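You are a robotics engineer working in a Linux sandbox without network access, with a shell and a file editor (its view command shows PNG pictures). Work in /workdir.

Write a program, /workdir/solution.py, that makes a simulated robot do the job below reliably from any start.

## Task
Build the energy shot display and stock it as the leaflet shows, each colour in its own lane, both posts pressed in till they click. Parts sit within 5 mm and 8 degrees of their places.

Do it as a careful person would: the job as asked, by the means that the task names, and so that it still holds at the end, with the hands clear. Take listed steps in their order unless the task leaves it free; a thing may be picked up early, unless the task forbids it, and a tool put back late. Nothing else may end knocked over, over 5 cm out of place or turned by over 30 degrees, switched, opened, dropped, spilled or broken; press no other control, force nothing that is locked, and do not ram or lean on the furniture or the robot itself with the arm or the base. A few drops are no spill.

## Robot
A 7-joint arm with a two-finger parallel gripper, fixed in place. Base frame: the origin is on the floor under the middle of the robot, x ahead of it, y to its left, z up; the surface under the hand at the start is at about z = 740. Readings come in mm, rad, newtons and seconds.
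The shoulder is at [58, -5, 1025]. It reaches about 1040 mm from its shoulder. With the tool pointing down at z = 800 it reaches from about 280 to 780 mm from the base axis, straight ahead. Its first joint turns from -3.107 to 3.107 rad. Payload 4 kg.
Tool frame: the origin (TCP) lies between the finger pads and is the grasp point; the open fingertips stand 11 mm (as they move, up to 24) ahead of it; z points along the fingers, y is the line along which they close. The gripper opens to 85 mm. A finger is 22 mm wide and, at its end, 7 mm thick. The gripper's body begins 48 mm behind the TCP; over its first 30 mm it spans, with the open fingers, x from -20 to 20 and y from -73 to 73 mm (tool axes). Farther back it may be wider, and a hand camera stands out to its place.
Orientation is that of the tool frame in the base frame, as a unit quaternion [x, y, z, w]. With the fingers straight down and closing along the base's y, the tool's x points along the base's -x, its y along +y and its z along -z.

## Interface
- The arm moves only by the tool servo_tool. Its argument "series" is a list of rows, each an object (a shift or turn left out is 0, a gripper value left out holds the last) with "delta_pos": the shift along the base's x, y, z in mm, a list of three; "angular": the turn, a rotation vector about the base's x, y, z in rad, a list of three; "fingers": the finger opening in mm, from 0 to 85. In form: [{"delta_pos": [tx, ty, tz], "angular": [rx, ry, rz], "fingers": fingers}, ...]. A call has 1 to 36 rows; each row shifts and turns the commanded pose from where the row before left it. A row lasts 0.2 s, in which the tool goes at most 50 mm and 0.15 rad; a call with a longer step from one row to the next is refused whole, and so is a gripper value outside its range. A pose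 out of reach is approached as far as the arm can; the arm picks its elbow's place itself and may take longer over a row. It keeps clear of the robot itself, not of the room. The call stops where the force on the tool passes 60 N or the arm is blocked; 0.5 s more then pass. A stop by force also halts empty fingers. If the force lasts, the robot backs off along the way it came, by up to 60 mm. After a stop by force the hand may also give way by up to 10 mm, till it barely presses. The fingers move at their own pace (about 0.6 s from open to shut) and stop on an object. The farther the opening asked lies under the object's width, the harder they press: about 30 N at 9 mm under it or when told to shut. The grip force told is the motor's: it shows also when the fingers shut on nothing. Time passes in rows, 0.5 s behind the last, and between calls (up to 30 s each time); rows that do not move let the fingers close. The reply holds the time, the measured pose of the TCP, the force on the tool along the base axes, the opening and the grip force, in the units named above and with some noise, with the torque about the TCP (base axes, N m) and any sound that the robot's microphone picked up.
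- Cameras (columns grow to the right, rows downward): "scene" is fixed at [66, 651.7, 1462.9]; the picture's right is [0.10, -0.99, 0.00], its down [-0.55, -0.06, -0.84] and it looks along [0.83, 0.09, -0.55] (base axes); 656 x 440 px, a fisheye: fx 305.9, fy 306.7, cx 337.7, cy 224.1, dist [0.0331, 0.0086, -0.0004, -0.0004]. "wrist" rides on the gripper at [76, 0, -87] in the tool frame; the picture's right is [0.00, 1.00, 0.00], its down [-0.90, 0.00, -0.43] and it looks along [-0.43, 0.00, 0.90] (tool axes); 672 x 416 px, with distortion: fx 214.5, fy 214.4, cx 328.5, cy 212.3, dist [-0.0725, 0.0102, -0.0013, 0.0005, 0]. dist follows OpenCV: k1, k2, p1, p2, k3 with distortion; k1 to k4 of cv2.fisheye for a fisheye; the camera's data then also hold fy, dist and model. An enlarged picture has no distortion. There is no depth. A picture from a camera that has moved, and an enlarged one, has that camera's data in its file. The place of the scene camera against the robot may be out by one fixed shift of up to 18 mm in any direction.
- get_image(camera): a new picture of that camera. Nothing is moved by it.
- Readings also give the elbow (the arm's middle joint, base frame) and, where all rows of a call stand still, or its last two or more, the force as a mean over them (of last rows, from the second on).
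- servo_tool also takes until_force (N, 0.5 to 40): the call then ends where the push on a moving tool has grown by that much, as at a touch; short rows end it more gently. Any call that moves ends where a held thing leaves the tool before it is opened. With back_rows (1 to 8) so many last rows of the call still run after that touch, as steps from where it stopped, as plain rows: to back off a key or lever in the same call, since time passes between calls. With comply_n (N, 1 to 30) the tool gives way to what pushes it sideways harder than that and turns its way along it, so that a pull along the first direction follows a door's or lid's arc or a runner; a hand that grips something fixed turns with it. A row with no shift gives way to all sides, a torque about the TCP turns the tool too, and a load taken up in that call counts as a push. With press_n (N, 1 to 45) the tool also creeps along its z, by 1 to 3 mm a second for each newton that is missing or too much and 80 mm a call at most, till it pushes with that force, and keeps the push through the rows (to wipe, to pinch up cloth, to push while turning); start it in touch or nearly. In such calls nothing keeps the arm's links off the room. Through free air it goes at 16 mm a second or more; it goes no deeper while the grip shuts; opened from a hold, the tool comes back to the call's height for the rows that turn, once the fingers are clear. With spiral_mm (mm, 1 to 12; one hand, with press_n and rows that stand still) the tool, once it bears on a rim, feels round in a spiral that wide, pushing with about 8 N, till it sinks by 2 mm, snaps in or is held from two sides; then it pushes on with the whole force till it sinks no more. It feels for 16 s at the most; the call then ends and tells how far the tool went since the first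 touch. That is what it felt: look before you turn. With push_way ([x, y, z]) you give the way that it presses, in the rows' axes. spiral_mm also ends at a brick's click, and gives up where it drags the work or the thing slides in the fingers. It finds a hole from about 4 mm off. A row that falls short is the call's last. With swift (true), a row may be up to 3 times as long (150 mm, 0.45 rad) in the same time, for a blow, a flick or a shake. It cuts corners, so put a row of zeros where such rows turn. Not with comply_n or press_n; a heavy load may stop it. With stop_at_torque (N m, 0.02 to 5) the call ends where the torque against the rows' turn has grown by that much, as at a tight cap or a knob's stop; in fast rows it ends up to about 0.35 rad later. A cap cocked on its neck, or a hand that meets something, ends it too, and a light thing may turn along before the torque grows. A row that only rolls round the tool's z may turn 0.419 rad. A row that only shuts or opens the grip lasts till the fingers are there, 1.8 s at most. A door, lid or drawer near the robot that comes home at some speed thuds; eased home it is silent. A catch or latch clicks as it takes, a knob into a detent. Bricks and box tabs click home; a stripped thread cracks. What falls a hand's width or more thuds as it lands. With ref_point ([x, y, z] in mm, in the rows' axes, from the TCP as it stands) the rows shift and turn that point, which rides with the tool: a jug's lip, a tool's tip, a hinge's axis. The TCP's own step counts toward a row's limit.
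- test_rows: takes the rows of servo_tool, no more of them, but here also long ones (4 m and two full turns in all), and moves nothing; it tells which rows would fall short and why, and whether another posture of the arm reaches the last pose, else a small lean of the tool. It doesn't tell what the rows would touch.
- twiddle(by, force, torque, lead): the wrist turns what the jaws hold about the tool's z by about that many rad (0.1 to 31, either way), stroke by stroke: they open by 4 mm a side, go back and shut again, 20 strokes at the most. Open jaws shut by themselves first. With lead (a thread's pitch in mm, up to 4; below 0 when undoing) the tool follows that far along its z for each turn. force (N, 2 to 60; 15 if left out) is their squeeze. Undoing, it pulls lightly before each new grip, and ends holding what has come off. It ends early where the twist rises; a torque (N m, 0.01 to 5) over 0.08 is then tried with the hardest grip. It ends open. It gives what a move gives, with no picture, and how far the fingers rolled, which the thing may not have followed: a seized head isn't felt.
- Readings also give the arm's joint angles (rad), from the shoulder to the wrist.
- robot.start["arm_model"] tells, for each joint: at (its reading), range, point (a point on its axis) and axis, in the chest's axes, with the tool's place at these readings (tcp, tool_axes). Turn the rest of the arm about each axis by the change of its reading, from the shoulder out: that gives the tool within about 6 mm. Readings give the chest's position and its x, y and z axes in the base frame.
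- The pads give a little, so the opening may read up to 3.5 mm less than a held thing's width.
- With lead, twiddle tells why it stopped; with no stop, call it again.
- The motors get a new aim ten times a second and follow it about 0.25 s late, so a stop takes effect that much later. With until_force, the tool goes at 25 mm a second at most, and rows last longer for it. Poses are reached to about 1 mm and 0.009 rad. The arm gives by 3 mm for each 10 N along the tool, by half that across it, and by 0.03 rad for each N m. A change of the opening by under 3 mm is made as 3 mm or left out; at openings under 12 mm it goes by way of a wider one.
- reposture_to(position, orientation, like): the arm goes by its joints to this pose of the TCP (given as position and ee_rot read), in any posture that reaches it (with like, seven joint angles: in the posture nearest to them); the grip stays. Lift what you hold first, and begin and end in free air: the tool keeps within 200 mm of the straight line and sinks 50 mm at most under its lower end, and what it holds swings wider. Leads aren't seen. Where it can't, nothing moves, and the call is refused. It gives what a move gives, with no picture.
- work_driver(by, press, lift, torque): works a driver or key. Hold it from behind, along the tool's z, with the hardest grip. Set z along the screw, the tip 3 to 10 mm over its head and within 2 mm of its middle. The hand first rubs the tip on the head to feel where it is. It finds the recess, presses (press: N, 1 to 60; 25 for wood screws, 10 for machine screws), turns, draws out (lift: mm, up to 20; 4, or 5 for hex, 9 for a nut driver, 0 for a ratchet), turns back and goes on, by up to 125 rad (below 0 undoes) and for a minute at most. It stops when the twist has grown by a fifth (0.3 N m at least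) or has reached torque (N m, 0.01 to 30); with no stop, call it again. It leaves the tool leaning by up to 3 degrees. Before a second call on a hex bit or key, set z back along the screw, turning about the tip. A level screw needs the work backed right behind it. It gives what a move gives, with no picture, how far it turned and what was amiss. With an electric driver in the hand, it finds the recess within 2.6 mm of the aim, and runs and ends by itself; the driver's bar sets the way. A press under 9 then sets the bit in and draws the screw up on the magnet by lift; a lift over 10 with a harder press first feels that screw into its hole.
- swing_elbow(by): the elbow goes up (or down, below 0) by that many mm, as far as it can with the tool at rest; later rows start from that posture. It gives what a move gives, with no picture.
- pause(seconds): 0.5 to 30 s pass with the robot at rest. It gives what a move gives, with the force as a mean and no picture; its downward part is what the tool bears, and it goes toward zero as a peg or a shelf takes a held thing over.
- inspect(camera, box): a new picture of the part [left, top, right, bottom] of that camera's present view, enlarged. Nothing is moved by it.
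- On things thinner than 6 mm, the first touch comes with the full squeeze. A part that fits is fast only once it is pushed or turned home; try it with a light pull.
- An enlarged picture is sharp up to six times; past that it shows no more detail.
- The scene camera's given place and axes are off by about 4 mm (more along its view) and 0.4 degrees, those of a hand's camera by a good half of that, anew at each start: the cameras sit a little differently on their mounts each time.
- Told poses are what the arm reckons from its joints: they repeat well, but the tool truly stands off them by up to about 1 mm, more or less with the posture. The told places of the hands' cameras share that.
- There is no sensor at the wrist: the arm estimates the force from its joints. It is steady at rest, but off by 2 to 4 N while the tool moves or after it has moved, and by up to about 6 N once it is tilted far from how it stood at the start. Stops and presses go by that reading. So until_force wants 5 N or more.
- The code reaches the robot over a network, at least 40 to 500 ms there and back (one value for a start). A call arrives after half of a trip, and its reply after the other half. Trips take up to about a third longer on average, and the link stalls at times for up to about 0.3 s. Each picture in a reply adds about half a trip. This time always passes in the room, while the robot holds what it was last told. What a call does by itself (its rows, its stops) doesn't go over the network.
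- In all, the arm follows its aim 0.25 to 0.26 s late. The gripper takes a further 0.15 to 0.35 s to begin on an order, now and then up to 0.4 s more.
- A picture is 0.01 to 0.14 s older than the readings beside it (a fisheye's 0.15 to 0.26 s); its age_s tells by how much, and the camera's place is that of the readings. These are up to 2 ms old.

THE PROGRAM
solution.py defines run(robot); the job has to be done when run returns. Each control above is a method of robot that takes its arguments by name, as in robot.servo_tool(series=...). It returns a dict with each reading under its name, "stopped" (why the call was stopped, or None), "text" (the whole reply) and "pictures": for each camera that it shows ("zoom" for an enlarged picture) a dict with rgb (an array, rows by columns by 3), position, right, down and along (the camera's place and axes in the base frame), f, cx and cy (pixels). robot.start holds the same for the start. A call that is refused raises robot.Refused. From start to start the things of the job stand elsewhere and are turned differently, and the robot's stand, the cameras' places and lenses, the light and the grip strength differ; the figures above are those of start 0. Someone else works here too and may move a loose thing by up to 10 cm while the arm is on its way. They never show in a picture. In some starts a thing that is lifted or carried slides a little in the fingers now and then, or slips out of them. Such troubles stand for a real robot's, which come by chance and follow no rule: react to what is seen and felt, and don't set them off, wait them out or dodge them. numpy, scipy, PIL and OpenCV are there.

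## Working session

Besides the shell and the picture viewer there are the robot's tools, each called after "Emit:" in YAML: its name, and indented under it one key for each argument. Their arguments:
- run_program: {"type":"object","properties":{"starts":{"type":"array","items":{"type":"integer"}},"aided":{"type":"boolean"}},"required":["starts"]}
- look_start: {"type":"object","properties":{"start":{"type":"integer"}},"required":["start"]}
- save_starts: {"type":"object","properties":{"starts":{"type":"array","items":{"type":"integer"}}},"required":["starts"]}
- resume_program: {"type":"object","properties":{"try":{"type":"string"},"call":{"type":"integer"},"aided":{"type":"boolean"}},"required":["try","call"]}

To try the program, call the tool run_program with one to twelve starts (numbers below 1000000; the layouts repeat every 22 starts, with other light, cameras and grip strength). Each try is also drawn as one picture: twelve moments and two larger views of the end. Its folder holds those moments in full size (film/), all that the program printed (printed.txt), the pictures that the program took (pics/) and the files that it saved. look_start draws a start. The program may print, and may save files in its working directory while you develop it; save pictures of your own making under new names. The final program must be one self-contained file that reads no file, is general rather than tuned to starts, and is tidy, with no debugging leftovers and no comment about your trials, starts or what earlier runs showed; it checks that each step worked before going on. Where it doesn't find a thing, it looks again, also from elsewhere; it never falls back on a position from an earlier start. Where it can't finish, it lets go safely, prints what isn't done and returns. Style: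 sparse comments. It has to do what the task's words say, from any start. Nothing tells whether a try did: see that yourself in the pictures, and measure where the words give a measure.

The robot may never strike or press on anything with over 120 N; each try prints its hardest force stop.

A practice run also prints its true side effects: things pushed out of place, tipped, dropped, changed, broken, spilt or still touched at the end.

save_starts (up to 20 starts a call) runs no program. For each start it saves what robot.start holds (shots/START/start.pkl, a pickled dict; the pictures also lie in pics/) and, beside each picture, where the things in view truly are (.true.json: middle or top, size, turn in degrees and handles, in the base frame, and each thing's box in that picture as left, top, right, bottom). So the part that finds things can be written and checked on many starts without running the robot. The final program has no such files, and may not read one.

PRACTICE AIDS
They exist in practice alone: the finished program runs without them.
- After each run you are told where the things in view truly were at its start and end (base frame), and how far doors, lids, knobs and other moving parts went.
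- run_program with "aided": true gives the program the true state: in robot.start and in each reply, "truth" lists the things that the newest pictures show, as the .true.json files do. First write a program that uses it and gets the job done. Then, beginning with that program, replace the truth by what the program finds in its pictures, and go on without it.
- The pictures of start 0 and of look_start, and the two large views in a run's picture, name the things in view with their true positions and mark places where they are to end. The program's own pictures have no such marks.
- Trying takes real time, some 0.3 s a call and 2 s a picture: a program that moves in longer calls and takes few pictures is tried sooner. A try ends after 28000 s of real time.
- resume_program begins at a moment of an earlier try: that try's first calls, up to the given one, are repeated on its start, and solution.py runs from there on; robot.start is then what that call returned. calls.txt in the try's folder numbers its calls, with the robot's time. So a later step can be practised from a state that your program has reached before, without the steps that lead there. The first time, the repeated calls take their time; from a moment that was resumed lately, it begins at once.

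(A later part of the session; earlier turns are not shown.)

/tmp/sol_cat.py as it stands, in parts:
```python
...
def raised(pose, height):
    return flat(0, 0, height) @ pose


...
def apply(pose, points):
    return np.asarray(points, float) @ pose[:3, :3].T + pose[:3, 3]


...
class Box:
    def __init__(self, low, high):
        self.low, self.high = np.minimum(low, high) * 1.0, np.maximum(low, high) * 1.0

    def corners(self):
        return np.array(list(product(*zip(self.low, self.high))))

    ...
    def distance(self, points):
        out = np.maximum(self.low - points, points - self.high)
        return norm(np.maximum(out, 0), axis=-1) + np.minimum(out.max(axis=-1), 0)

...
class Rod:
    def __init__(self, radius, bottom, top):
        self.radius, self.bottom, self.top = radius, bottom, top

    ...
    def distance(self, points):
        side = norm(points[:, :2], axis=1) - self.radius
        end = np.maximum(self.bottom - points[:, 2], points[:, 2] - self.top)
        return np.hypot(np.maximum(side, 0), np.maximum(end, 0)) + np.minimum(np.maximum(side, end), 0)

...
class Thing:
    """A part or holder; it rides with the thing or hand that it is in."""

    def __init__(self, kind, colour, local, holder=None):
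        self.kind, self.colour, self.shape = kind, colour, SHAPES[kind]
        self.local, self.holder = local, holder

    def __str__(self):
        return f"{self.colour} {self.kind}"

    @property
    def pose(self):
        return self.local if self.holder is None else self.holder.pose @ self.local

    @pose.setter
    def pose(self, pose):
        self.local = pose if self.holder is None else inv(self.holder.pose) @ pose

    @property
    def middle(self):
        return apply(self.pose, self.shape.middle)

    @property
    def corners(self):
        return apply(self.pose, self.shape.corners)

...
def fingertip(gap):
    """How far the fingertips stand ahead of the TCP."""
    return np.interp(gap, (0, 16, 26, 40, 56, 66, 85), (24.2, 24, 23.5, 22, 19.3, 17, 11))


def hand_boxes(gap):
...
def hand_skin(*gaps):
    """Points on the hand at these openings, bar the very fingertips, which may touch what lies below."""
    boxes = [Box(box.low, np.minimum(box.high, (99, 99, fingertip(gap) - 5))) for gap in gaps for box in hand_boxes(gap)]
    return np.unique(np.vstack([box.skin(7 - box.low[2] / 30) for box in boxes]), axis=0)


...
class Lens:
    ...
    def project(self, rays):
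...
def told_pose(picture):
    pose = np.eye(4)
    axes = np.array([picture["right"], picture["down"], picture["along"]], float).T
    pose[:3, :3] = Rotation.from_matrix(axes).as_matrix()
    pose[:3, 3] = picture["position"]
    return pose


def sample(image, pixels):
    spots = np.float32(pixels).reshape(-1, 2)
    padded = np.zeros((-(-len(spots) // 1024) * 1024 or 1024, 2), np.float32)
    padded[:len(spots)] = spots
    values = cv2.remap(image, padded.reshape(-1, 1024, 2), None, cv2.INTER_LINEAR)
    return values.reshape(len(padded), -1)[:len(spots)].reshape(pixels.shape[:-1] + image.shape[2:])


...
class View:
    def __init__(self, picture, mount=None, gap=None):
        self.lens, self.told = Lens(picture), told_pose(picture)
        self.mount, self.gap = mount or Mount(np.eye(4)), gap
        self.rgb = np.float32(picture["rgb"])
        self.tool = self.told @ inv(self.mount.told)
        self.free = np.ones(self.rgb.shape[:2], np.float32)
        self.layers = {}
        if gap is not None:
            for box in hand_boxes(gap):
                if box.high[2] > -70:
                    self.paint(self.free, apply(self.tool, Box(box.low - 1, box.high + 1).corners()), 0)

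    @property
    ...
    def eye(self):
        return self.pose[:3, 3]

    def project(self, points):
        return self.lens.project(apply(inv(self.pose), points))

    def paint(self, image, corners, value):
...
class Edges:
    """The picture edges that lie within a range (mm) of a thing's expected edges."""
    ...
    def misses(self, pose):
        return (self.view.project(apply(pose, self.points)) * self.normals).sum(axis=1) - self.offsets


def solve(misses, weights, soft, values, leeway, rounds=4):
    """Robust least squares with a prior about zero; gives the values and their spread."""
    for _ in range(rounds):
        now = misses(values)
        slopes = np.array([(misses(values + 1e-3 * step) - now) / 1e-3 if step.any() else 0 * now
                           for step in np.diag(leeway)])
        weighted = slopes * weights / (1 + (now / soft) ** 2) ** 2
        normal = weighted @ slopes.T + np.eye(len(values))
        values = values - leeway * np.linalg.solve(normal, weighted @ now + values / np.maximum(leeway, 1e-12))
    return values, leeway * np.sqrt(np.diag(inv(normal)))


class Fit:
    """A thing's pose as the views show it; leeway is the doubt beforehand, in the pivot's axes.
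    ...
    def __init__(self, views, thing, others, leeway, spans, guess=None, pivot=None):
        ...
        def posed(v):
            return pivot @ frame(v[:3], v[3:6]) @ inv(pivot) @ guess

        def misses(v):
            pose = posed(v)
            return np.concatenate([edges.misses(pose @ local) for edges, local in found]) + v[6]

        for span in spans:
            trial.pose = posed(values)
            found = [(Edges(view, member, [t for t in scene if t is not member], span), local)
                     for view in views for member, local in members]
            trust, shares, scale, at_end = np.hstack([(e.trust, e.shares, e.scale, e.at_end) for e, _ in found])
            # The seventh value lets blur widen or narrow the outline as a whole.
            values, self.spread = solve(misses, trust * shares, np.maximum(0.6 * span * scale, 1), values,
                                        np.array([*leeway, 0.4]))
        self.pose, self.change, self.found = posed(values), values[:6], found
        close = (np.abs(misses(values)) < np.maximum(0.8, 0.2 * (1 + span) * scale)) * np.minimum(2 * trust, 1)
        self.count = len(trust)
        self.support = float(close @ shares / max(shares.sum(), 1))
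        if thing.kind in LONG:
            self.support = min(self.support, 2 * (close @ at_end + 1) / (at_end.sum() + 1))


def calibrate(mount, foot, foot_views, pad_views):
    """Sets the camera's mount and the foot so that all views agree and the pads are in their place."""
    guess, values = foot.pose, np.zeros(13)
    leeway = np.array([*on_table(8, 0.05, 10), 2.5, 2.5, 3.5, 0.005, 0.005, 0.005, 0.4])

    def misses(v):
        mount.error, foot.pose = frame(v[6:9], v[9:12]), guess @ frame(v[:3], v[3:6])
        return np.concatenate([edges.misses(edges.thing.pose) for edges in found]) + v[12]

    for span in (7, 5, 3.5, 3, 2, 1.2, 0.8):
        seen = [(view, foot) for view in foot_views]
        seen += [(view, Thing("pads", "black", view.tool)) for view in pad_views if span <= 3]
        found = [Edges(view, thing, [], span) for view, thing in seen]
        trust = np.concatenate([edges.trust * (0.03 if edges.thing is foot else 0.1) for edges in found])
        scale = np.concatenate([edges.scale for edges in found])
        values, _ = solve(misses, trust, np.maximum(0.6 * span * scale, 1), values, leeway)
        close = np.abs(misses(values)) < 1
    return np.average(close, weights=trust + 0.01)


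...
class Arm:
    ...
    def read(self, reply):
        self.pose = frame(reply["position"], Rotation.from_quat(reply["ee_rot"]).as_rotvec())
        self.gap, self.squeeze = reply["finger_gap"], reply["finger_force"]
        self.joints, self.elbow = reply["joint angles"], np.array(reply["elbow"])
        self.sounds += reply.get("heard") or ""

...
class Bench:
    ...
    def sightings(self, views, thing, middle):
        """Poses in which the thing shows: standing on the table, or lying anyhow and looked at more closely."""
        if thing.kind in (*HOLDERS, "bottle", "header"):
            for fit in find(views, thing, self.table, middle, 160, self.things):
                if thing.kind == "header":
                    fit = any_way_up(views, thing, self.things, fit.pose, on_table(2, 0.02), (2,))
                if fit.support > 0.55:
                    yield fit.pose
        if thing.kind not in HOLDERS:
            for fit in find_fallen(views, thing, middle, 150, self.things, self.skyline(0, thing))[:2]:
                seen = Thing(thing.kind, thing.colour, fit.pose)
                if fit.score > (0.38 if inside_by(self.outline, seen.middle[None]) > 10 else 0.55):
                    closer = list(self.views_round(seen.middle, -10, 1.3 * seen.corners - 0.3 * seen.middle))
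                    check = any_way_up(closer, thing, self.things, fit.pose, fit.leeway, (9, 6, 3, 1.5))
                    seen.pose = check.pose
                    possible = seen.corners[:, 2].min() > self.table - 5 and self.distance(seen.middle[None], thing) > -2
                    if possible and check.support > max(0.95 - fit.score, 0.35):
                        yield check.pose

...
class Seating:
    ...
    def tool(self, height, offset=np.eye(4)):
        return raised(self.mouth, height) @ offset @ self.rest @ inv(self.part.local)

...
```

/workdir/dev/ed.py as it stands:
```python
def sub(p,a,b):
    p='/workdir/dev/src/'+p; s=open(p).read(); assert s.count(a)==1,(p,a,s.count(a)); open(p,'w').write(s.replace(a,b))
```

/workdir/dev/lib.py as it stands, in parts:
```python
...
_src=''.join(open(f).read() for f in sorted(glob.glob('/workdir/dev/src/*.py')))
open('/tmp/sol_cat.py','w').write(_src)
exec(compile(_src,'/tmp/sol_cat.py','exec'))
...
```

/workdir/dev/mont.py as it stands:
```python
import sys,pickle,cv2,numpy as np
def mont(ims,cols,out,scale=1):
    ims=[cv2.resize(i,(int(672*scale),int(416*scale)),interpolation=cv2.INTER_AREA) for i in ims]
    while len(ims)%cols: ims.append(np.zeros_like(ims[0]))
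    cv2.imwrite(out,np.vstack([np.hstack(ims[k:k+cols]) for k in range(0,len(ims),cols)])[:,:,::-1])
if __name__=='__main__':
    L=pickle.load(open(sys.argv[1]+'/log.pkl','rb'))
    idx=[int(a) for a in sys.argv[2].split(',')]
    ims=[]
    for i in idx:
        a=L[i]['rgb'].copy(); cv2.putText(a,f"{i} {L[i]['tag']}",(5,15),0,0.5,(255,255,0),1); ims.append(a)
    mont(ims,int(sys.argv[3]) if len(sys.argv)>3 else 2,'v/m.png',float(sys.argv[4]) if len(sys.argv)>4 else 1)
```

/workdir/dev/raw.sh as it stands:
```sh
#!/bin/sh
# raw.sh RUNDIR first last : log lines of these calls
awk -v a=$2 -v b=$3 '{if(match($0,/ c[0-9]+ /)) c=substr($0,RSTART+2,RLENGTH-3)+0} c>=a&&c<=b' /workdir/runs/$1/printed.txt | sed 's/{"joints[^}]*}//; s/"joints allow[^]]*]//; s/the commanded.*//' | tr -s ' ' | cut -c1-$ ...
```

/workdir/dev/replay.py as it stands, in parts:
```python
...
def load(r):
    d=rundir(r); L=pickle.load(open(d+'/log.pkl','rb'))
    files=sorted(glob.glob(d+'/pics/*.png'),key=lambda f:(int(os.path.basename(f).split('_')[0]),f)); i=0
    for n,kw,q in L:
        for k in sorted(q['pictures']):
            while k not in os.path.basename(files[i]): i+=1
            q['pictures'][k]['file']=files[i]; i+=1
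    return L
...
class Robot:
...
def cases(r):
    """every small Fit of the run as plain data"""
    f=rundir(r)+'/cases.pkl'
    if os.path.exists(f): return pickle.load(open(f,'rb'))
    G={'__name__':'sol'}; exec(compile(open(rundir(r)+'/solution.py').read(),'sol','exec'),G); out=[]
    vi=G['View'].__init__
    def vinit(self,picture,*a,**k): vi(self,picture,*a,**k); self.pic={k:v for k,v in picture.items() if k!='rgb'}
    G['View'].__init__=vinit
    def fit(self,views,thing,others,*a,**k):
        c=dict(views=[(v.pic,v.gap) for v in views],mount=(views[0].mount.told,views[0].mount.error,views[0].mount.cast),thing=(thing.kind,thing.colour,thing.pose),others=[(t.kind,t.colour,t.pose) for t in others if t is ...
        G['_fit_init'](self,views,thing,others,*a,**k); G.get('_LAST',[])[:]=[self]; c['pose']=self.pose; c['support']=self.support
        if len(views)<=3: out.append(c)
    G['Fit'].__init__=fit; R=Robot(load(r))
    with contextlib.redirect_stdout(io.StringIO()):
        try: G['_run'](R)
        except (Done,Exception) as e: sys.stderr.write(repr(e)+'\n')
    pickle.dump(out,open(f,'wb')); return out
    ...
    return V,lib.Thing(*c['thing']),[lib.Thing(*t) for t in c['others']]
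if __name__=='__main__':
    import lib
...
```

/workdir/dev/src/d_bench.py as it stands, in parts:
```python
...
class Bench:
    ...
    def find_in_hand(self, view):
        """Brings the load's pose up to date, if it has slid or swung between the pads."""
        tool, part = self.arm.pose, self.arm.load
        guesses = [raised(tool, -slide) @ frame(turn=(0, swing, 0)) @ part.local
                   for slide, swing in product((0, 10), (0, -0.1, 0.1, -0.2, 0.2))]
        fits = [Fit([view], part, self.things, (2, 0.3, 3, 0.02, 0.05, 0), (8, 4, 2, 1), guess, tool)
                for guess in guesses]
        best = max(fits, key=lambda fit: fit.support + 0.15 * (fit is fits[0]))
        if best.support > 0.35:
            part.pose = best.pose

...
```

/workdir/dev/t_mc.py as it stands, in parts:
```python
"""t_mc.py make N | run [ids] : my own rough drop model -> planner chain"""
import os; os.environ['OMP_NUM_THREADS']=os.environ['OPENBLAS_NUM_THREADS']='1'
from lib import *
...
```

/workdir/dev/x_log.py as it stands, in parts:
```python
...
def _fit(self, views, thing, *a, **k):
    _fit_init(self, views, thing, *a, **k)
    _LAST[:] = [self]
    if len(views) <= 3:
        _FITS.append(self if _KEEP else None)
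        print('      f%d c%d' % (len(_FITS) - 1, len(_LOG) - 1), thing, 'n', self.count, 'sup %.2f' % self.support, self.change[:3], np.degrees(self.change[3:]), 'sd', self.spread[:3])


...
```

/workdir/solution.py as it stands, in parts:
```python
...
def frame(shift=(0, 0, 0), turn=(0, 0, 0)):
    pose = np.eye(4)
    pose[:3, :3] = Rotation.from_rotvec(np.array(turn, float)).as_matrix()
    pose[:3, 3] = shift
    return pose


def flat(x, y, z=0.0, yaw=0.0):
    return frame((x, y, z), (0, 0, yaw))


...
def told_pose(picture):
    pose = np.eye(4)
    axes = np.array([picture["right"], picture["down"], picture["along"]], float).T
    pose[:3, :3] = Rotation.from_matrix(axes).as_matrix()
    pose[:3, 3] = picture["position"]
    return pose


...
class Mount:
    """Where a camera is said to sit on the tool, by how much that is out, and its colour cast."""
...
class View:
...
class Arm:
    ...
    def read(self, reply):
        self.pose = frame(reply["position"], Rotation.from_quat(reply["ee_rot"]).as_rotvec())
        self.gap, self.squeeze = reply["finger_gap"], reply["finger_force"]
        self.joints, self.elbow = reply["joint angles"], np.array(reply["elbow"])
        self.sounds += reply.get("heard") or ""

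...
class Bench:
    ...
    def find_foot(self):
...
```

View /workdir/v/m.png

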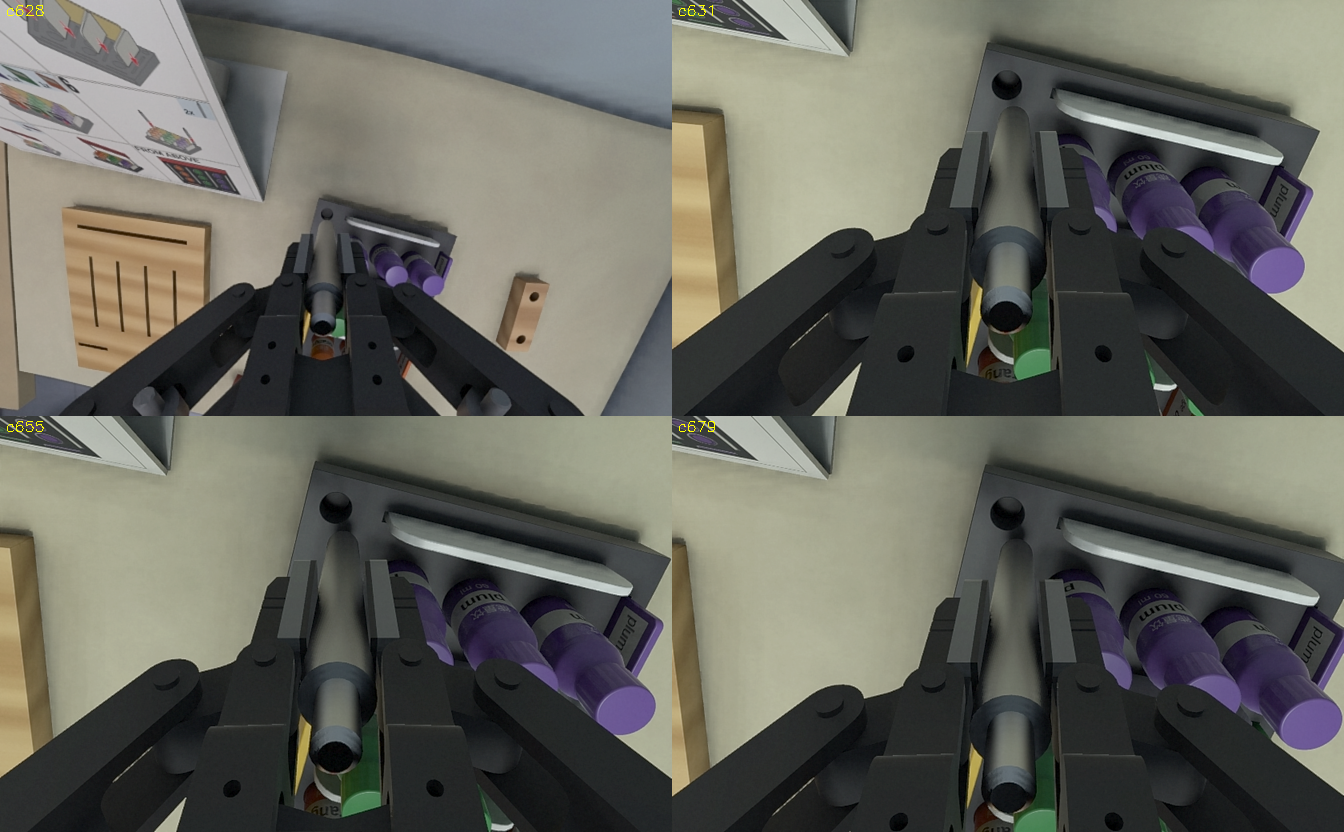

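```bash
cd /workdir/dev; cat > t_post.py <<'E'
import glob,re
for d in sorted(glob.glob('/workdir/runs/02[679]_start*')+glob.glob('/workdir/runs/03*')):
    t=open(d+'/printed.txt').read(); out=d.split('start')[1]
    for blk in re.split(r'\n## ',t):
        if re.match(r'c\d+ grey post',blk):
            F=re.findall(r'f\d+ c(\d+) grey post n (\d+) sup ([\d.]+) \[([^]]*)\] \[([^]]*)\]',blk)
            calls=sorted({int(f[0]) for f in F}); first=[[f for f in F if int(f[0])==c][0] for c in calls]
            D=re.findall(r'down \[([^]]*)\]',blk)
            out+=' | %s %s dx%s n%d'%(first[1][2][1:],first[2][2][1:],first[2][3].split()[0],len(D))
    print(out,end=' ;; ')
E
python3 t_post.py; ./raw.sh 029_start82 715 742 | grep -v ' f[0-9]* c72[5] ' | cut -c1-150
```

```text
 c715 1585s servo 1 [398.3, 503.1, 974.4] F [-0.2, -0.2, 1.7] g 15.6 29.0 
 c716 1590s servo 21 [454.9, 642.8, 962.7] F [1.2, 0.1, 1.1] g 15.6 29.5 
 c717 1591s servo 1 [455.0, 643.7, 962.9] F [0.6, 1.3, 0.7] g 15.6 29.3 
 c718 1595s servo 15 {'until_force': 12} [454.7, 643.9, 901.1] F [0.4, 0.0, 0.6] g 15.6 29.2 
 f404 c719 black foot n 123 sup 0.72 [-0.4 0.6 0. ] [ 0. 0. -0.05] sd [0.46 0.21 0. ]
 fo 0.72
 f405 c719 grey post n 169 sup 0.38 [-2.49 0.07 0. ] [ 0. -0.26 0. ] sd [0.23 0.13 0. ]
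 po 0.38 d2.5
 c720 1600s servo 31 {'until_force': 8} [454.1, 643.9, 865.7] F [1.0, 0.6, 0.5] g 15.6 28.9 stopped in row 23: FORCE 
 c721 1602s servo 13 {'until_force': 8} [454.8, 644.1, 865.5] F [1.2, 1.9, 0.8] g 15.6 29.0 stopped in row 6: FORCE 
 down [ 1. -0. -10.6]
 c722 1604s servo 5 [454.7, 643.2, 895.4] F [0.7, 0.2, 0.5] g 15.6 29.3 
 c723 1606s servo 5 [454.7, 643.6, 961.6] F [1.8, 1.4, 0.3] g 15.6 29.1 
 c724 1607s servo 5 [455.8, 644.9, 962.5] F [0.8, 1.3, 0.5] g 15.6 29.0 
 REVIEW c726 black foot
 c726 1609s servo 1 [455.7, 644.9, 962.4] F [0.8, 1.2, 0.5] g 15.6 29.0 
 c727 1614s servo 21 [397.5, 502.4, 975.0] F [0.9, 1.0, 0.4] g 15.6 29.3 
 c729 1614s servo 1 [397.5, 502.4, 974.7] F [0.9, 1.1, 0.4] g 15.6 29.5 
 c730 1619s servo 21 [429.4, 515.2, 973.8] F [-0.3, 0.5, 0.1] g 15.6 29.5 
 c731 1622s swing 0 {'by': 300} [429.5, 515.1, 974.0] F [1.3, 1.4, 2.0] g 15.6 29.6 {'out of reach, approached as far as the arm can': 'row 1'}
 c733 1623s servo 1 [429.4, 515.1, 973.8] F [1.3, 1.4, 2.1] g 15.6 28.8 
 c734 1628s servo 21 [426.9, 481.5, 974.2] F [0.1, 0.0, -0.3] g 15.6 29.0 
 f418 c735 black foot n 652 sup 0.96 [0.95 0.06 0. ] [0. 0. 0.03] sd [0.2 0.19 0. ]
 fo 0.96
 at [418. 499. 746.] [0. 0. 1.]
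 c736 1629s servo 1 [426.8, 481.5, 974.3] F [0.1, 0.0, -0.3] g 15.6 29.6 
 c737 1633s servo 21 [455.9, 643.9, 964.0] F [0.1, 0.7, 1.7] g 15.6 29.0 
 c738 1634s servo 1 [456.0, 644.1, 964.1] F [1.7, 0.8, 0.0] g 15.6 29.6 
 c739 1638s servo 15 {'until_force': 12} [455.4, 644.6, 901.3] F [-0.2, -0.7, 0.0] g 15.6 29.3 

 c740 1639s servo 2 [450.4, 647.6, 901.2] F [1.6, 0.6, 0.7] g 15.6 28.5 
 c741 1644s servo 23 {'until_force': 7} [447.0, 642.0, 865.7] F [1.4, 2.0, 0.8] g 15.6 29.2 
grey post: there is nothing to be felt beside its seat; looking again
 SETDOWN c742 [ 0. 0. 1. 731.9]
 c742 1647s servo 7 [446.3, 641.4, 958.6] F [1.2, 1.7, 1.0] g 15.6 29.2 Traceback (most recent call last):
  File "/workdir/dev/t_post.py", line 9, in <module>
    out+=' | %s %s dx%s n%d'%(first[1][2][1:],first[2][2][1:],first[2][3].split()[0],len(D))
                                              ~~~~~^^^
IndexError: list index out of range
```

```bash
cd /workdir/dev; sed -i "s/            out+=' | /            if len(first)>2: out+=' | /" t_post.py; python3 t_post.py; cat > t_held.py <<'E'
"""cache of held-part pictures: (run, kind, colour, grip call, picture calls, mount)"""
import os; os.environ['OMP_NUM_THREADS']=os.environ['OPENBLAS_NUM_THREADS']='1'
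import replay,re,io,contextlib,multiprocessing as mp
from lib import *
cv2.setNumThreads(1)
def make(d):
    r=os.path.basename(d).replace('_start',':'); L=replay.load(r)
    G={'__name__':'sol'}; exec(compile(open(d+'/solution.py').read(),'sol','exec'),G)
    with contextlib.redirect_stdout(io.StringIO()):
        j=G['Job'](replay.Robot(L)); j.bench.find_foot()
    m=j.arm.mount; out=[]
    for blk in re.split(r'\n## ',open(d+'/printed.txt').read())[1:]:
        c0,colour,kind=blk.split()[:3]; c0=int(c0[1:])
        g=next(i for i in range(c0,len(L)) if L[i][2].get('finger_force',0)>5)
        P=[i for i in range(g,g+22) if i<len(L) and L[i][2]['pictures']][kind=='post':][:2]
        pics=[(list(L[i][2]['pictures'].values())[0],next(L[k][2]['finger_gap'] for k in range(i,0,-1) if 'finger_gap' in L[k][2]),i) for i in P]
        q=L[g][2]; out.append(dict(run=r,kind=kind,colour=colour,grip=frame(q['position'],Rotation.from_quat(q['ee_rot']).as_rotvec()),pics=pics,mount=(m.told,m.error,m.cast),table=j.bench.table,downs=re.findall(r'down \[([^]]*)\]',blk),odd='looking again' in blk))
    return out
def views(c):
    m=Mount(c['mount'][0]); m.error,m.cast=c['mount'][1:]
    return [View(dict(p,rgb=cv2.imread(p['file'])[:,:,::-1].copy()),m,g) for p,g,_ in c['pics']]
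def nominal(c): return inv(c['grip'])@flat(*c['grip'][:2,3],c['table']+5*(c['kind']=='post'))
if __name__=='__main__':
    pickle.dump(sum(mp.Pool(2).map(make,sorted(glob.glob('/workdir/runs/02[79]_start*')+glob.glob('/workdir/runs/03*')),1),[]),open('held.pkl','wb'))
E
time timeout 500 python3 t_held.py
```

```text
55 ;; 56 ;; 57 ;; 58 ;; 59 | .11 .08 dx-1.44 n3 ;; 60 ;; 61 ;; 62 | .55 .55 dx0.52 n2 ;; 63 ;; 66 | .74 .53 dx-0.03 n1 | .69 .57 dx-0.14 n1 ;; 67 | .78 .59 dx-0.25 n1 | .59 .51 dx-0.27 n1 ;; 68 | .72 .49 dx-0.28 n1 | .61 .52 dx-0.64 n1 ;; 69 | .71 .54 dx-0.14 n1 | .69 .53 dx-0.41 n1 ;; 70 ;; 71 | .61 .47 dx-0.15 n1 | .41 .35 dx0. n4 ;; 72 | .69 .70 dx0.02 n1 | .78 .48 dx-0.18 n1 ;; 73 | .94 .67 dx-0.45 n1 | .31 .61 dx-0.01 n2 ;; 74 | .70 .55 dx-0.36 n1 | .68 .58 dx-0.2 n1 ;; 75 | .72 .57 dx-0.16 n1 | .69 .61 dx-0.16 n1 ;; 76 | .70 .58 dx-0.12 n1 | .67 .57 dx-0.23 n1 ;; 77 | .72 .56 dx-0.07 n1 | .69 .58 dx-0.42 n1 ;; 78 | .77 .53 dx-0.14 n1 | .70 .51 dx-0.31 n1 ;; 79 | .55 .55 dx-0.34 n1 | .78 .74 dx-0.23 n1 ;; 80 | .98 .69 dx-0.17 n1 | .49 .50 dx-0.08 n1 ;; 81 | .88 .64 dx-0.16 n1 | .56 .54 dx-0.34 n1 ;; 82 | .92 .71 dx-0.29 n1 | .29 .53 dx-0.31 n5 ;; 83 | .90 .67 dx0.21 n2 | .41 .25 dx0.23 n1 ;; 
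real	1m39.737s
user	2m20.993s
sys	0m1.312s
```

```bash
cd /workdir/dev; cat > t_x.py <<'E'
from t_held import *
H=[c for c in pickle.load(open('held.pkl','rb')) if c['kind']=='post']
sel=[c for c in H if len(c['downs'])>1]+[H[0]]; ims=[]
for k in (0,1):
  for c in sel:
    v=views(c)[k]; th=Thing('post','grey',v.tool@nominal(c))
    px=v.project(th.corners); u,r=np.int32((px.min(0)+px.max(0))/2); h=int(np.ptp(px[:,1])*0.62); w=int(h*0.55); S=200/h
    im=cv2.copyMakeBorder(np.uint8(255*(v.rgb/255)**0.6),300,300,300,300,0)
    im=cv2.resize(im[300+r-h:300+r+h,300+u-w:300+u+w],(220,400),interpolation=cv2.INTER_CUBIC); sx=110/w
    e=Edges(v,th,[],1)
    for p,mi,t,sc in zip(v.project(apply(th.pose,e.points)),e.misses(th.pose),e.trust,e.scale):
        cv2.circle(im,tuple(np.int32((p-(u-w,r-h)+0.5)*(sx,S)).tolist()),0,(0,0,255) if t<0.25 else (0,255,0) if abs(mi)<max(0.8,0.3*sc) else (255,0,0),-1)
    cv2.putText(im,c['run'],(3,14),0,0.5,(255,255,0),1); ims.append(im)
print([(c['run'],c['downs'][:2]) for c in sel])
mont(ims,len(sel),'/workdir/v/m.png',1)
E
timeout 250 python3 t_x.py
```

```text
[('027:71', [' 0.3  0.1 -0.4', '-0.1  0.1 -0.8']), ('027:73', [' -0.1   0.3 -17.4', ' -0.   -0.2 -20.9']), ('029:82', [' 1.9 -0.4  1.3', '0.6 0.  0.1']), ('029:83', ['  0.2   0.4 -18.8', ' -0.4  -0.  -20.4']), ('027:66', [' -0.   -0.4 -21. '])]
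```

View /workdir/v/m.png

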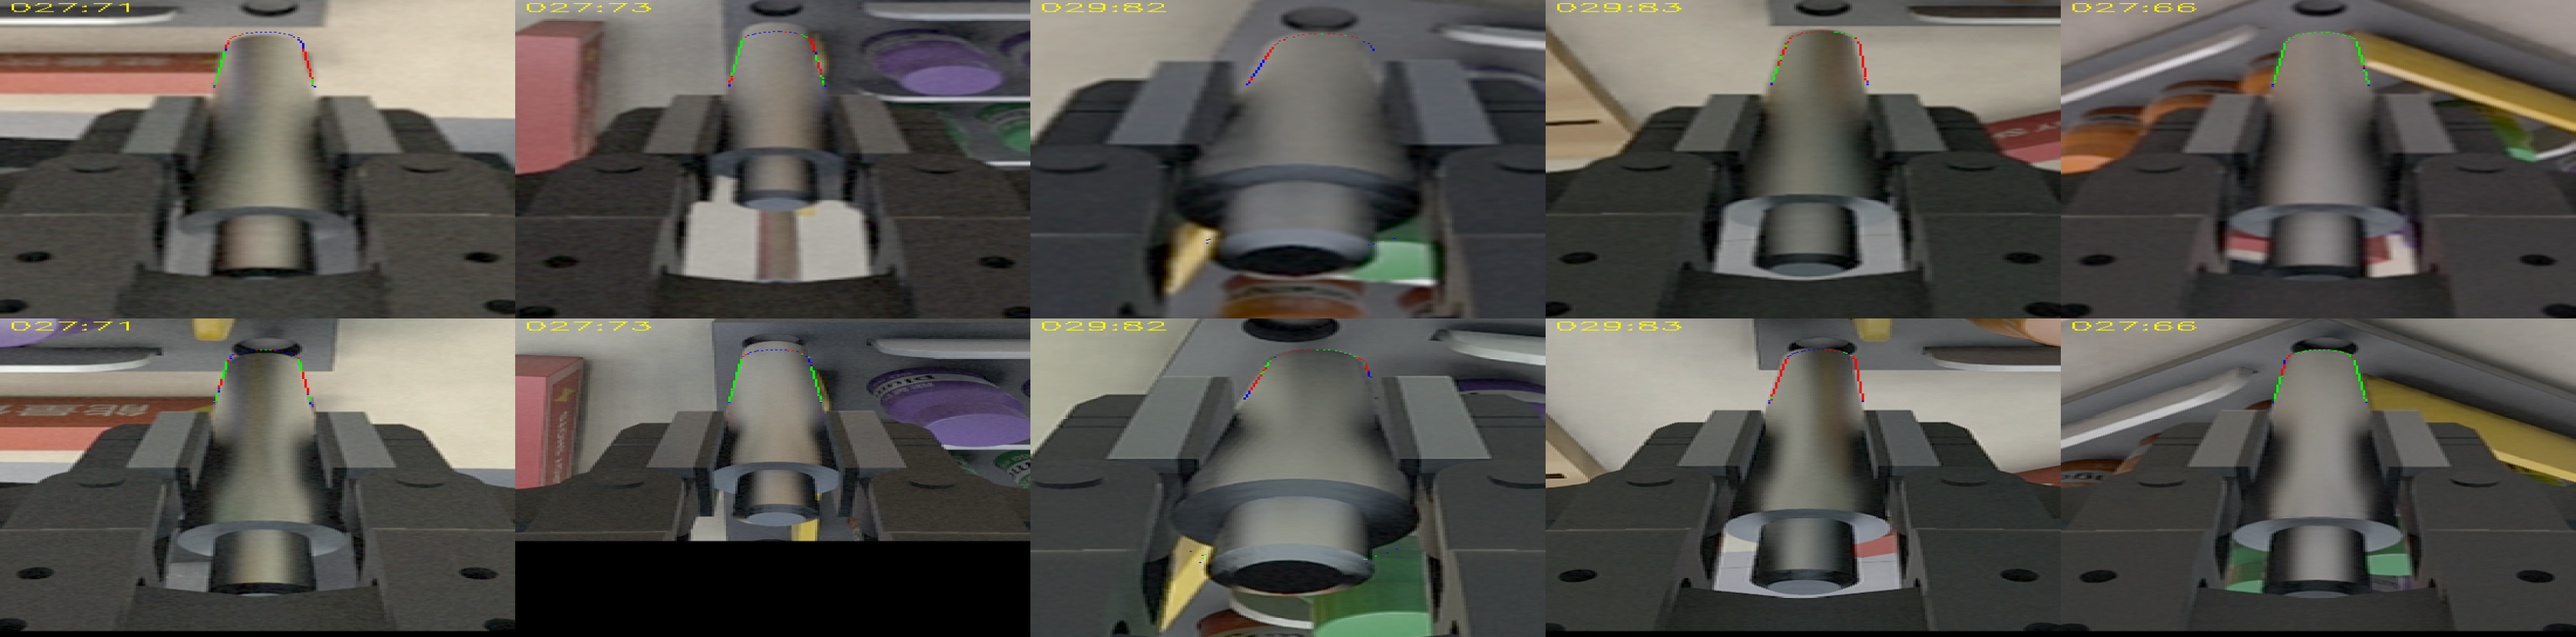

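```bash
cd /workdir/dev; cat > t_x.py <<'E'
from t_held import *
H=pickle.load(open('held.pkl','rb'))
def one(c):
    v=views(c)[0]; tool=v.tool; loc=nominal(c); th=Thing(c['kind'],c['colour'],tool@loc); out=[]
    G=[raised(tool,-s)@frame(turn=(0,w,0))@loc for s,w in product((0,10),(0,-0.1,0.1,-0.2,0.2))]
    for rx in (0.02,0.004):
        F=[Fit([v],th,[],(2,0.3,3,rx,0.05,0),(8,4,2,1),g,tool) for g in G]
        out.append(np.array([(f.support,f.count,*(f.pose-th.pose)[:3,3]) for f in F]))
    return out,Fit([v],th,[],(1,1,1,.01,.01,0),(3,2,1)).support
sel=[c for i,c in enumerate(H) if len(c['pics'])==2 and (c['kind']=='post' or c['kind']=='bottle' and (i%5==0 or len(c['downs'])>1) and not c['odd'])]
R=mp.Pool(2).map(one,sel); pickle.dump((sel,R),open('/tmp/inhand.pkl','wb'))
E
timeout 550 python3 t_x.py; cat > t_y.py <<'E'
from lib import *
sel,R=pickle.load(open('/tmp/inhand.pkl','rb'))
def pick(F,bonus,least,cnt):
    s=F[:,0]*(np.minimum(F[:,1]/F[0,1],1) if cnt else 1); s[0]+=bonus; b=F[s.argmax()]
    return (norm(b[2:4]),b[4],b[0]) if b[0]>least else (0,0,b[0])
for c,(F,s0) in zip(sel,R):
    a,b=pick(F[0],.15,.35,0),pick(F[1],.25,.5,1)
    if max(a[0],b[0])>1.5 or len(c['downs'])>1: print(c['run'],c['colour'],len(c['downs']),'%.2f'%s0,np.array(a),np.array(b))
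print(len(sel))
E
python3 t_y.py
```

```text
027:68 orange 1 0.83 [ 1.92 -1.88  0.82] [ 1.91 -1.88  0.82]
027:68 grey 1 0.63 [1.89 0.07 0.68] [1.89 0.06 0.68]
027:69 purple 1 0.81 [1.53 0.12 0.81] [1.53 0.06 0.8 ]
027:69 grey 1 0.70 [1.56 0.17 0.7 ] [1.47 0.1  0.69]
027:69 grey 1 0.69 [1.65 0.24 0.69] [1.62 0.28 0.69]
027:71 orange 1 0.83 [ 1.73 -1.4   0.82] [ 1.68 -1.33  0.82]
027:71 grey 4 0.46 [2.13 0.9  0.6 ] [2.18 0.33 0.65]
027:73 purple 2 0.65 [ 0.46 -4.01  0.83] [ 0.36 -3.92  0.81]
027:73 orange 1 0.80 [ 1.65 -1.74  0.8 ] [ 1.64 -1.73  0.8 ]
027:73 green 2 0.63 [ 0.85 -3.45  0.82] [ 0.85 -3.44  0.82]
027:73 purple 2 0.57 [ 0.88 -2.25  0.66] [ 0.85 -2.48  0.68]
027:73 grey 1 0.94 [ 1.97 -0.12  0.95] [ 1.87 -0.09  0.95]
027:73 grey 2 0.35 [ 5.99 -0.49  0.43] [0.   0.   0.43]
029:74 orange 1 0.81 [ 1.55 -1.56  0.83] [ 1.54 -1.57  0.82]
029:76 purple 1 0.67 [7.39 1.06 0.67] [7.4  0.9  0.71]
029:77 grey 1 0.69 [2.58 0.08 0.7 ] [ 2.66 -0.06  0.7 ]
029:79 grey 1 0.79 [ 1.61 -0.46  0.8 ] [ 1.58 -0.4   0.8 ]
029:81 purple 1 0.71 [6.74 0.28 0.78] [6.73 0.27 0.81]
029:81 grey 1 0.57 [ 1.54 -0.    0.52] [1.49 0.04 0.5 ]
029:82 orange 2 0.73 [ 0.63 -1.1   0.72] [ 0.5  -0.94  0.71]
029:82 green 2 0.85 [ 0.52 -3.38  0.84] [ 0.4  -3.37  0.82]
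029:82 grey 5 0.29 [21.34  2.47  0.51] [0.   0.   0.23]
029:83 purple 1 0.70 [ 1.54 -1.19  0.68] [ 1.43 -1.01  0.73]
029:83 grey 2 0.91 [ 1.51 -0.59  0.91] [ 1.48 -0.27  0.9 ]
70
```

```bash
cd /workdir/dev; python3 - <<'E'
from ed import sub
sub('d_bench.py','''(2, 0.3, 3, 0.02, 0.05, 0), (8, 4, 2, 1), guess, tool)
                for guess in guesses]
        best = max(fits, key=lambda fit: fit.support + 0.15 * (fit is fits[0]))
        if best.support > 0.35:
''','''(2, 0.3, 3, 0.004, 0.05, 0), (8, 4, 2, 1), guess, tool)
                for guess in guesses]
        best = max(fits, key=lambda fit: (fit.support + 0.25 * (fit is fits[0])) * min(fit.count, fits[0].count))
        if best.support > 0.5:
''')
E
./raw.sh 029_start82 158 166 | grep -v ' f[0-9]* c' | cut -c1-170;  ./raw.sh 029_start82 202 212 | grep -v ' f[0-9]* c' | cut -c1-220; ./raw.sh 029_start78 53 62 | cut -c1-160
```

```text
 c158 380s servo 10 [49.8, 666.4, 924.4] F [1.3, -0.2, 0.0] g 66.0 0.1 
 c159 383s servo 10 [32.3, 674.9, 907.2] F [2.1, 0.7, 1.0] g 66.0 0.1 
 c160 386s servo 8 [25.7, 680.4, 809.4] F [1.4, 0.5, 1.0] g 66.0 0.0 
 di 0.95
 c162 387s servo 3 [32.2, 687.0, 801.4] F [3.4, -0.5, 0.9] g 65.6 0.0 
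 c163 388s servo 11 {'until_force': 10} [30.6, 693.2, 798.1] F [1.8, -1.2, 2.2] g 66.5 0.1 stopped in row 4: FORCE 
 c164 390s servo 3 [30.9, 692.9, 798.4] F [1.6, -1.5, 0.8] g 66.5 0.1 
white divider: the fingers don't get round it; looking again
 REVIEW c165 white divider
 c165 392s servo 8 [30.6, 694.0, 941.7] F [0.9, 0.2, 0.7] g 66.0 0.0 
 c166 395s servo 11 [63.3, 661.0, 941.6] F [1.5, -0.4, -0.2] g 84.8 0.0 
 c202 491s servo 14 [137.0, 661.2, 909.5] F [1.2, -1.0, -0.1] g 66.5 0.1 
 c203 494s servo 10 [131.8, 666.6, 814.3] F [2.6, 0.5, 1.0] g 66.5 0.1 
 di 1.00
 c205 495s servo 3 [136.9, 672.8, 804.9] F [1.0, -0.3, 0.6] g 66.5 0.0 
 c206 498s servo 11 {'until_force': 10} [155.6, 693.3, 772.1] F [1.8, 0.6, 1.3] g 66.5 0.2 
 c207 500s servo 3 [155.9, 693.4, 774.2] F [1.6, -0.2, 4.3] g 55.9 32.2 
 c208 501s servo 5 [155.8, 693.0, 803.0] F [2.4, 0.9, 1.0] g 55.9 0.0 
white divider: it slipped out of the fingers; looking again
 REVIEW c209 white divider
 c209 502s servo 8 [155.1, 692.9, 803.7] F [1.8, 1.6, 0.3] g 46.4 0.0 stopped in row 1: the held thing left the tool 
white divider: the hand met something; looking again
 REVIEW c210 white divider
 c210 504s servo 8 [154.8, 692.4, 942.3] F [1.0, 1.2, 0.0] g 46.4 0.1 
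 c211 507s servo 11 [165.5, 677.2, 942.0] F [1.7, 0.3, 1.2] g 85.2 0.1 
 c212 510s servo 10 [174.2, 661.8, 942.0] F [0.0, -1.0, -0.8] g 85.2 0.1 
## c53 yellow panel

 c53 143s servo 1 [127.2, 602.4, 955.9] F [-0.5, -0.6, -0.9] g 85.2 0.1 
 c54 147s servo 16 [168.0, 639.0, 899.6] F [0.6, -2.0, -1.2] g 24.4 0.0 
 c55 151s servo 16 [216.0, 676.2, 895.8] F [1.1, -0.2, -1.3] g 24.4 0.1 
 c56 155s servo 14 [254.3, 700.7, 867.7] F [0.5, -2.4, -1.4] g 24.4 0.1 
 f32 c57 wood rack n 1752 sup 0.70 [ 0.6 -0.1 0. ] [0. 0. 0.05] sd [0.11 0.08 0. ]
 ra 0.70
 f33 c57 yellow panel n 318 sup 0.09 [-0.17 -0.42 0. ] [ 0. 0. -0.71] sd [0.48 0.42 0. ]
 pa 0.09
 c58 157s servo 3 [248.7, 703.9, 858.5] F [1.1, -1.7, -3.2] g 24.4 0.1 
 c59 160s servo 11 {'until_force': 10} [227.1, 714.7, 822.7] F [0.4, -1.8, -3.0] g 24.4 0.1 
 c60 162s servo 3 [226.8, 714.7, 824.5] F [0.9, -2.0, -0.9] g 4.8 29.1 
 c61 164s servo 5 [227.2, 714.5, 853.9] F [1.6, -1.2, -2.3] g 4.8 28.1 
 c62 167s servo 4 [226.8, 715.1, 887.5] F [1.1, -2.0, -3.5] g 4.8 28.5 
```

```bash
cd /workdir/dev; cat src/*.py > /tmp/f.py; cat > t_lint.py <<'E'
import ast,collections,re
src=open('/tmp/f.py').read(); T=ast.parse(src)
for i,l in enumerate(src.split('\n'),1):
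    if len(l)>120 or l!=l.rstrip(): print('long',i,len(l),l.strip()[:60])
load=collections.Counter(); store=collections.Counter(); aload=collections.Counter(); astore=collections.Counter()
for n in ast.walk(T):
    if isinstance(n,ast.Name): (load if isinstance(n.ctx,ast.Load) else store)[n.id]+=1
    if isinstance(n,ast.Attribute): (aload if isinstance(n.ctx,ast.Load) else astore)[n.attr]+=1
    if isinstance(n,(ast.FunctionDef,ast.ClassDef)): store[n.name]+=1
    if isinstance(n,ast.alias): store[n.asname or n.name]+=1
print('unused names',[k for k in store if not load[k] and not aload[k]])
print('unused attrs',[k for k in astore if not aload[k]])
import builtins
for f in ast.walk(T):
    if isinstance(f,ast.FunctionDef):
        L={n.id for n in ast.walk(f) if isinstance(n,ast.Name) and isinstance(n.ctx,ast.Load)}
        S={n.id for n in ast.walk(f) if isinstance(n,ast.Name) and not isinstance(n.ctx,ast.Load)}|{a.arg for a in f.args.args}
        if S-L-{'_','self'}: print(f.name,S-L-{'_','self'})
args={a.arg for a in ast.walk(T) if isinstance(a,ast.arg)}|{h.name for h in ast.walk(T) if isinstance(h,ast.ExceptHandler)}
print('undefined',[k for k in load if k not in store and k not in args and not hasattr(builtins,k)])
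E
python3 t_lint.py; grep -n 'fisheye\|\.gap\b' /tmp/f.py | cut -c1-140; grep -n '#' /tmp/f.py | grep -v -- '-----' | cut -c1-170
```

```text
long 326 121 boxes = [Box(box.low, np.minimum(box.high, (99, 99, fingerti
long 1221 121 possible = seen.corners[:, 2].min() > self.table - 5 and sel
unused names ['__init__', '__str__', 'upright', '_']
unused attrs ['change', 'found', 'spread']
undefined []
363:        if self.model == "fisheye":
404:        self.mount, self.gap = mount or Mount(np.eye(4)), gap
891:        self.gap, self.squeeze = reply["finger_gap"], reply["finger_force"]
901:        return self.gap > 2 and self.squeeze > 5
996:        view = View(picture, self.mount, self.gap)
1063:        load, body = self.arm.load, hand_skin(round(max(self.arm.gap, gap or 0)))[::2]
1602:        if not (arm.gripping and -4.5 < arm.gap - width < 2.5):
1703:            self.arm.grip(min(self.arm.gap + 16, 85))
226:# The leaflet's view from above: its rim, its three lanes of bottles and its red bar.
332:# hue and its leeway in degrees, least saturation
335:# how likely it is that the background is lighter, and darker
465:        # Points along one straight edge share their errors, so together they count as a few.
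546:            # The seventh value lets blur widen or narrow the outline as a whole.
664:# The ways in which a part may come to rest, and how loosely each fixes its pose.
666:# Spots on a part's +y face that are printed white.
755:        # The best pose in each small cell lives on, so that several places stay in the running.
1003:# Seen from the foot's bearing: angle, roll and lean of the views over the table.
1089:        # The elbow drifts aside as the tool leans sideways, so such a way is gone in legs.
1250:# From the part's top. Along the part, height, yaw, width, opening to take it, opening to let go, cost.
1259:# From the side of a part that lies. Places (along, reach past the middle, height), yaw, width, opening.
1284:    # A tag may also be pinched by its faces, at any edge or corner.
1565:# Where the foot and the rack can be pulled by: the web between two wells, and a divider. Tool, width, opening.
```

```bash
cd /workdir/dev; cp -r src old8; python3 - <<'E'
from ed import sub
import glob,json,collections
print(collections.Counter((json.load(open(f)).get('model'),len(json.load(open(f)).get('dist',[]))) for f in glob.glob('/workdir/runs/*/pics/000_wrist.json')+glob.glob('/workdir/shots/*/pics/000_wrist.json')))
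sub('a_geometry.py','''    @property
    def upright(self):
        return self.pose[2, 2] > 0.999

''','')
sub('a_geometry.py','''    boxes = [Box(box.low, np.minimum(box.high, (99, 99, fingertip(gap) - 5))) for gap in gaps for box in hand_boxes(gap)]
''','''    boxes = [Box(box.low, np.minimum(box.high, (np.inf, np.inf, fingertip(gap) - 5)))
             for gap in gaps for box in hand_boxes(gap)]
''')
sub('b_vision.py','''    def __init__(self, picture, mount=None, gap=None):
        self.lens, self.told = Lens(picture), told_pose(picture)
        self.mount, self.gap = mount or Mount(np.eye(4)), gap
''','''    def __init__(self, picture, mount, gap):
        self.lens, self.told, self.mount = Lens(picture), told_pose(picture), mount
''')
sub('b_vision.py','''        if gap is not None:
            for box in hand_boxes(gap):
                if box.high[2] > -70:
                    self.paint(self.free, apply(self.tool, Box(box.low - 1, box.high + 1).corners()), 0)
''','''        for box in hand_boxes(gap):
            if box.high[2] > -70:
                self.paint(self.free, apply(self.tool, Box(box.low - 1, box.high + 1).corners()), 0)
''')
sub('b_vision.py','''prior about zero; gives the values and their spread."""''','''prior about zero."""''')
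sub('b_vision.py','''    return values, leeway * np.sqrt(np.diag(inv(normal)))''','''    return values''')
sub('b_vision.py','''            values, self.spread = solve(misses, trust * shares, np.maximum(0.6 * span * scale, 1), values,
                                        np.array([*leeway, 0.4]))
        self.pose, self.change, self.found = posed(values), values[:6], found
''','''            values = solve(misses, trust * shares, np.maximum(0.6 * span * scale, 1), values, np.array([*leeway, 0.4]))
        self.pose = posed(values)
''')
sub('d_bench.py','''                    possible = seen.corners[:, 2].min() > self.table - 5 and self.distance(seen.middle[None], thing) > -2
                    if possible and check''','''                    sunk = seen.corners[:, 2].min() < self.table - 5 or self.distance(seen.middle[None], thing) < -2
                    if not sunk and check''')
E
cat > build.sh <<'E'
#!/bin/sh
cd /workdir/dev
if [ "$1" = final ]; then cat src/*.py > ../solution.py; else cat src/*.py x_log.py $1 | sed 's/^        self.pose = posed(values)$/        self.pose, self.change, self.found = posed(values), values[:6], found/' > ../solution.py; fi
python3 -m py_compile ../solution.py && wc -l ../solution.py
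E
sed -i "s/, 'sd', self.spread\[:3\])/)/" x_log.py
sed -i "s|^open('/tmp/sol_cat.py','w')|_src=_src.replace('self.pose = posed(values)','self.pose, self.change, self.found = posed(values), values[:6], found')\nopen('/tmp/sol_cat.py','w')|" lib.py
sed -i 's/values, _ = solve(/values = solve(/' src/b_vision.py; grep -n 'solve(' src/*.py | cut -c1-120; cat src/*.py > /tmp/f.py; python3 t_lint.py; ./build.sh
```

```text
Counter({('radial', 5): 130})
src/b_vision.py:178:def solve(misses, weights, soft, values, leeway, rounds=4):
src/b_vision.py:186:        values = values - leeway * np.linalg.solve(normal, weighted @ now + values / np.maximum(leew
src/b_vision.py:218:            values = solve(misses, trust * shares, np.maximum(0.6 * span * scale, 1), values, np.arr
src/b_vision.py:242:        values = solve(misses, trust, np.maximum(0.6 * span * scale, 1), values, leeway)
unused names ['__init__', '__str__', '_']
unused attrs []
undefined []
1865 ../solution.py
```

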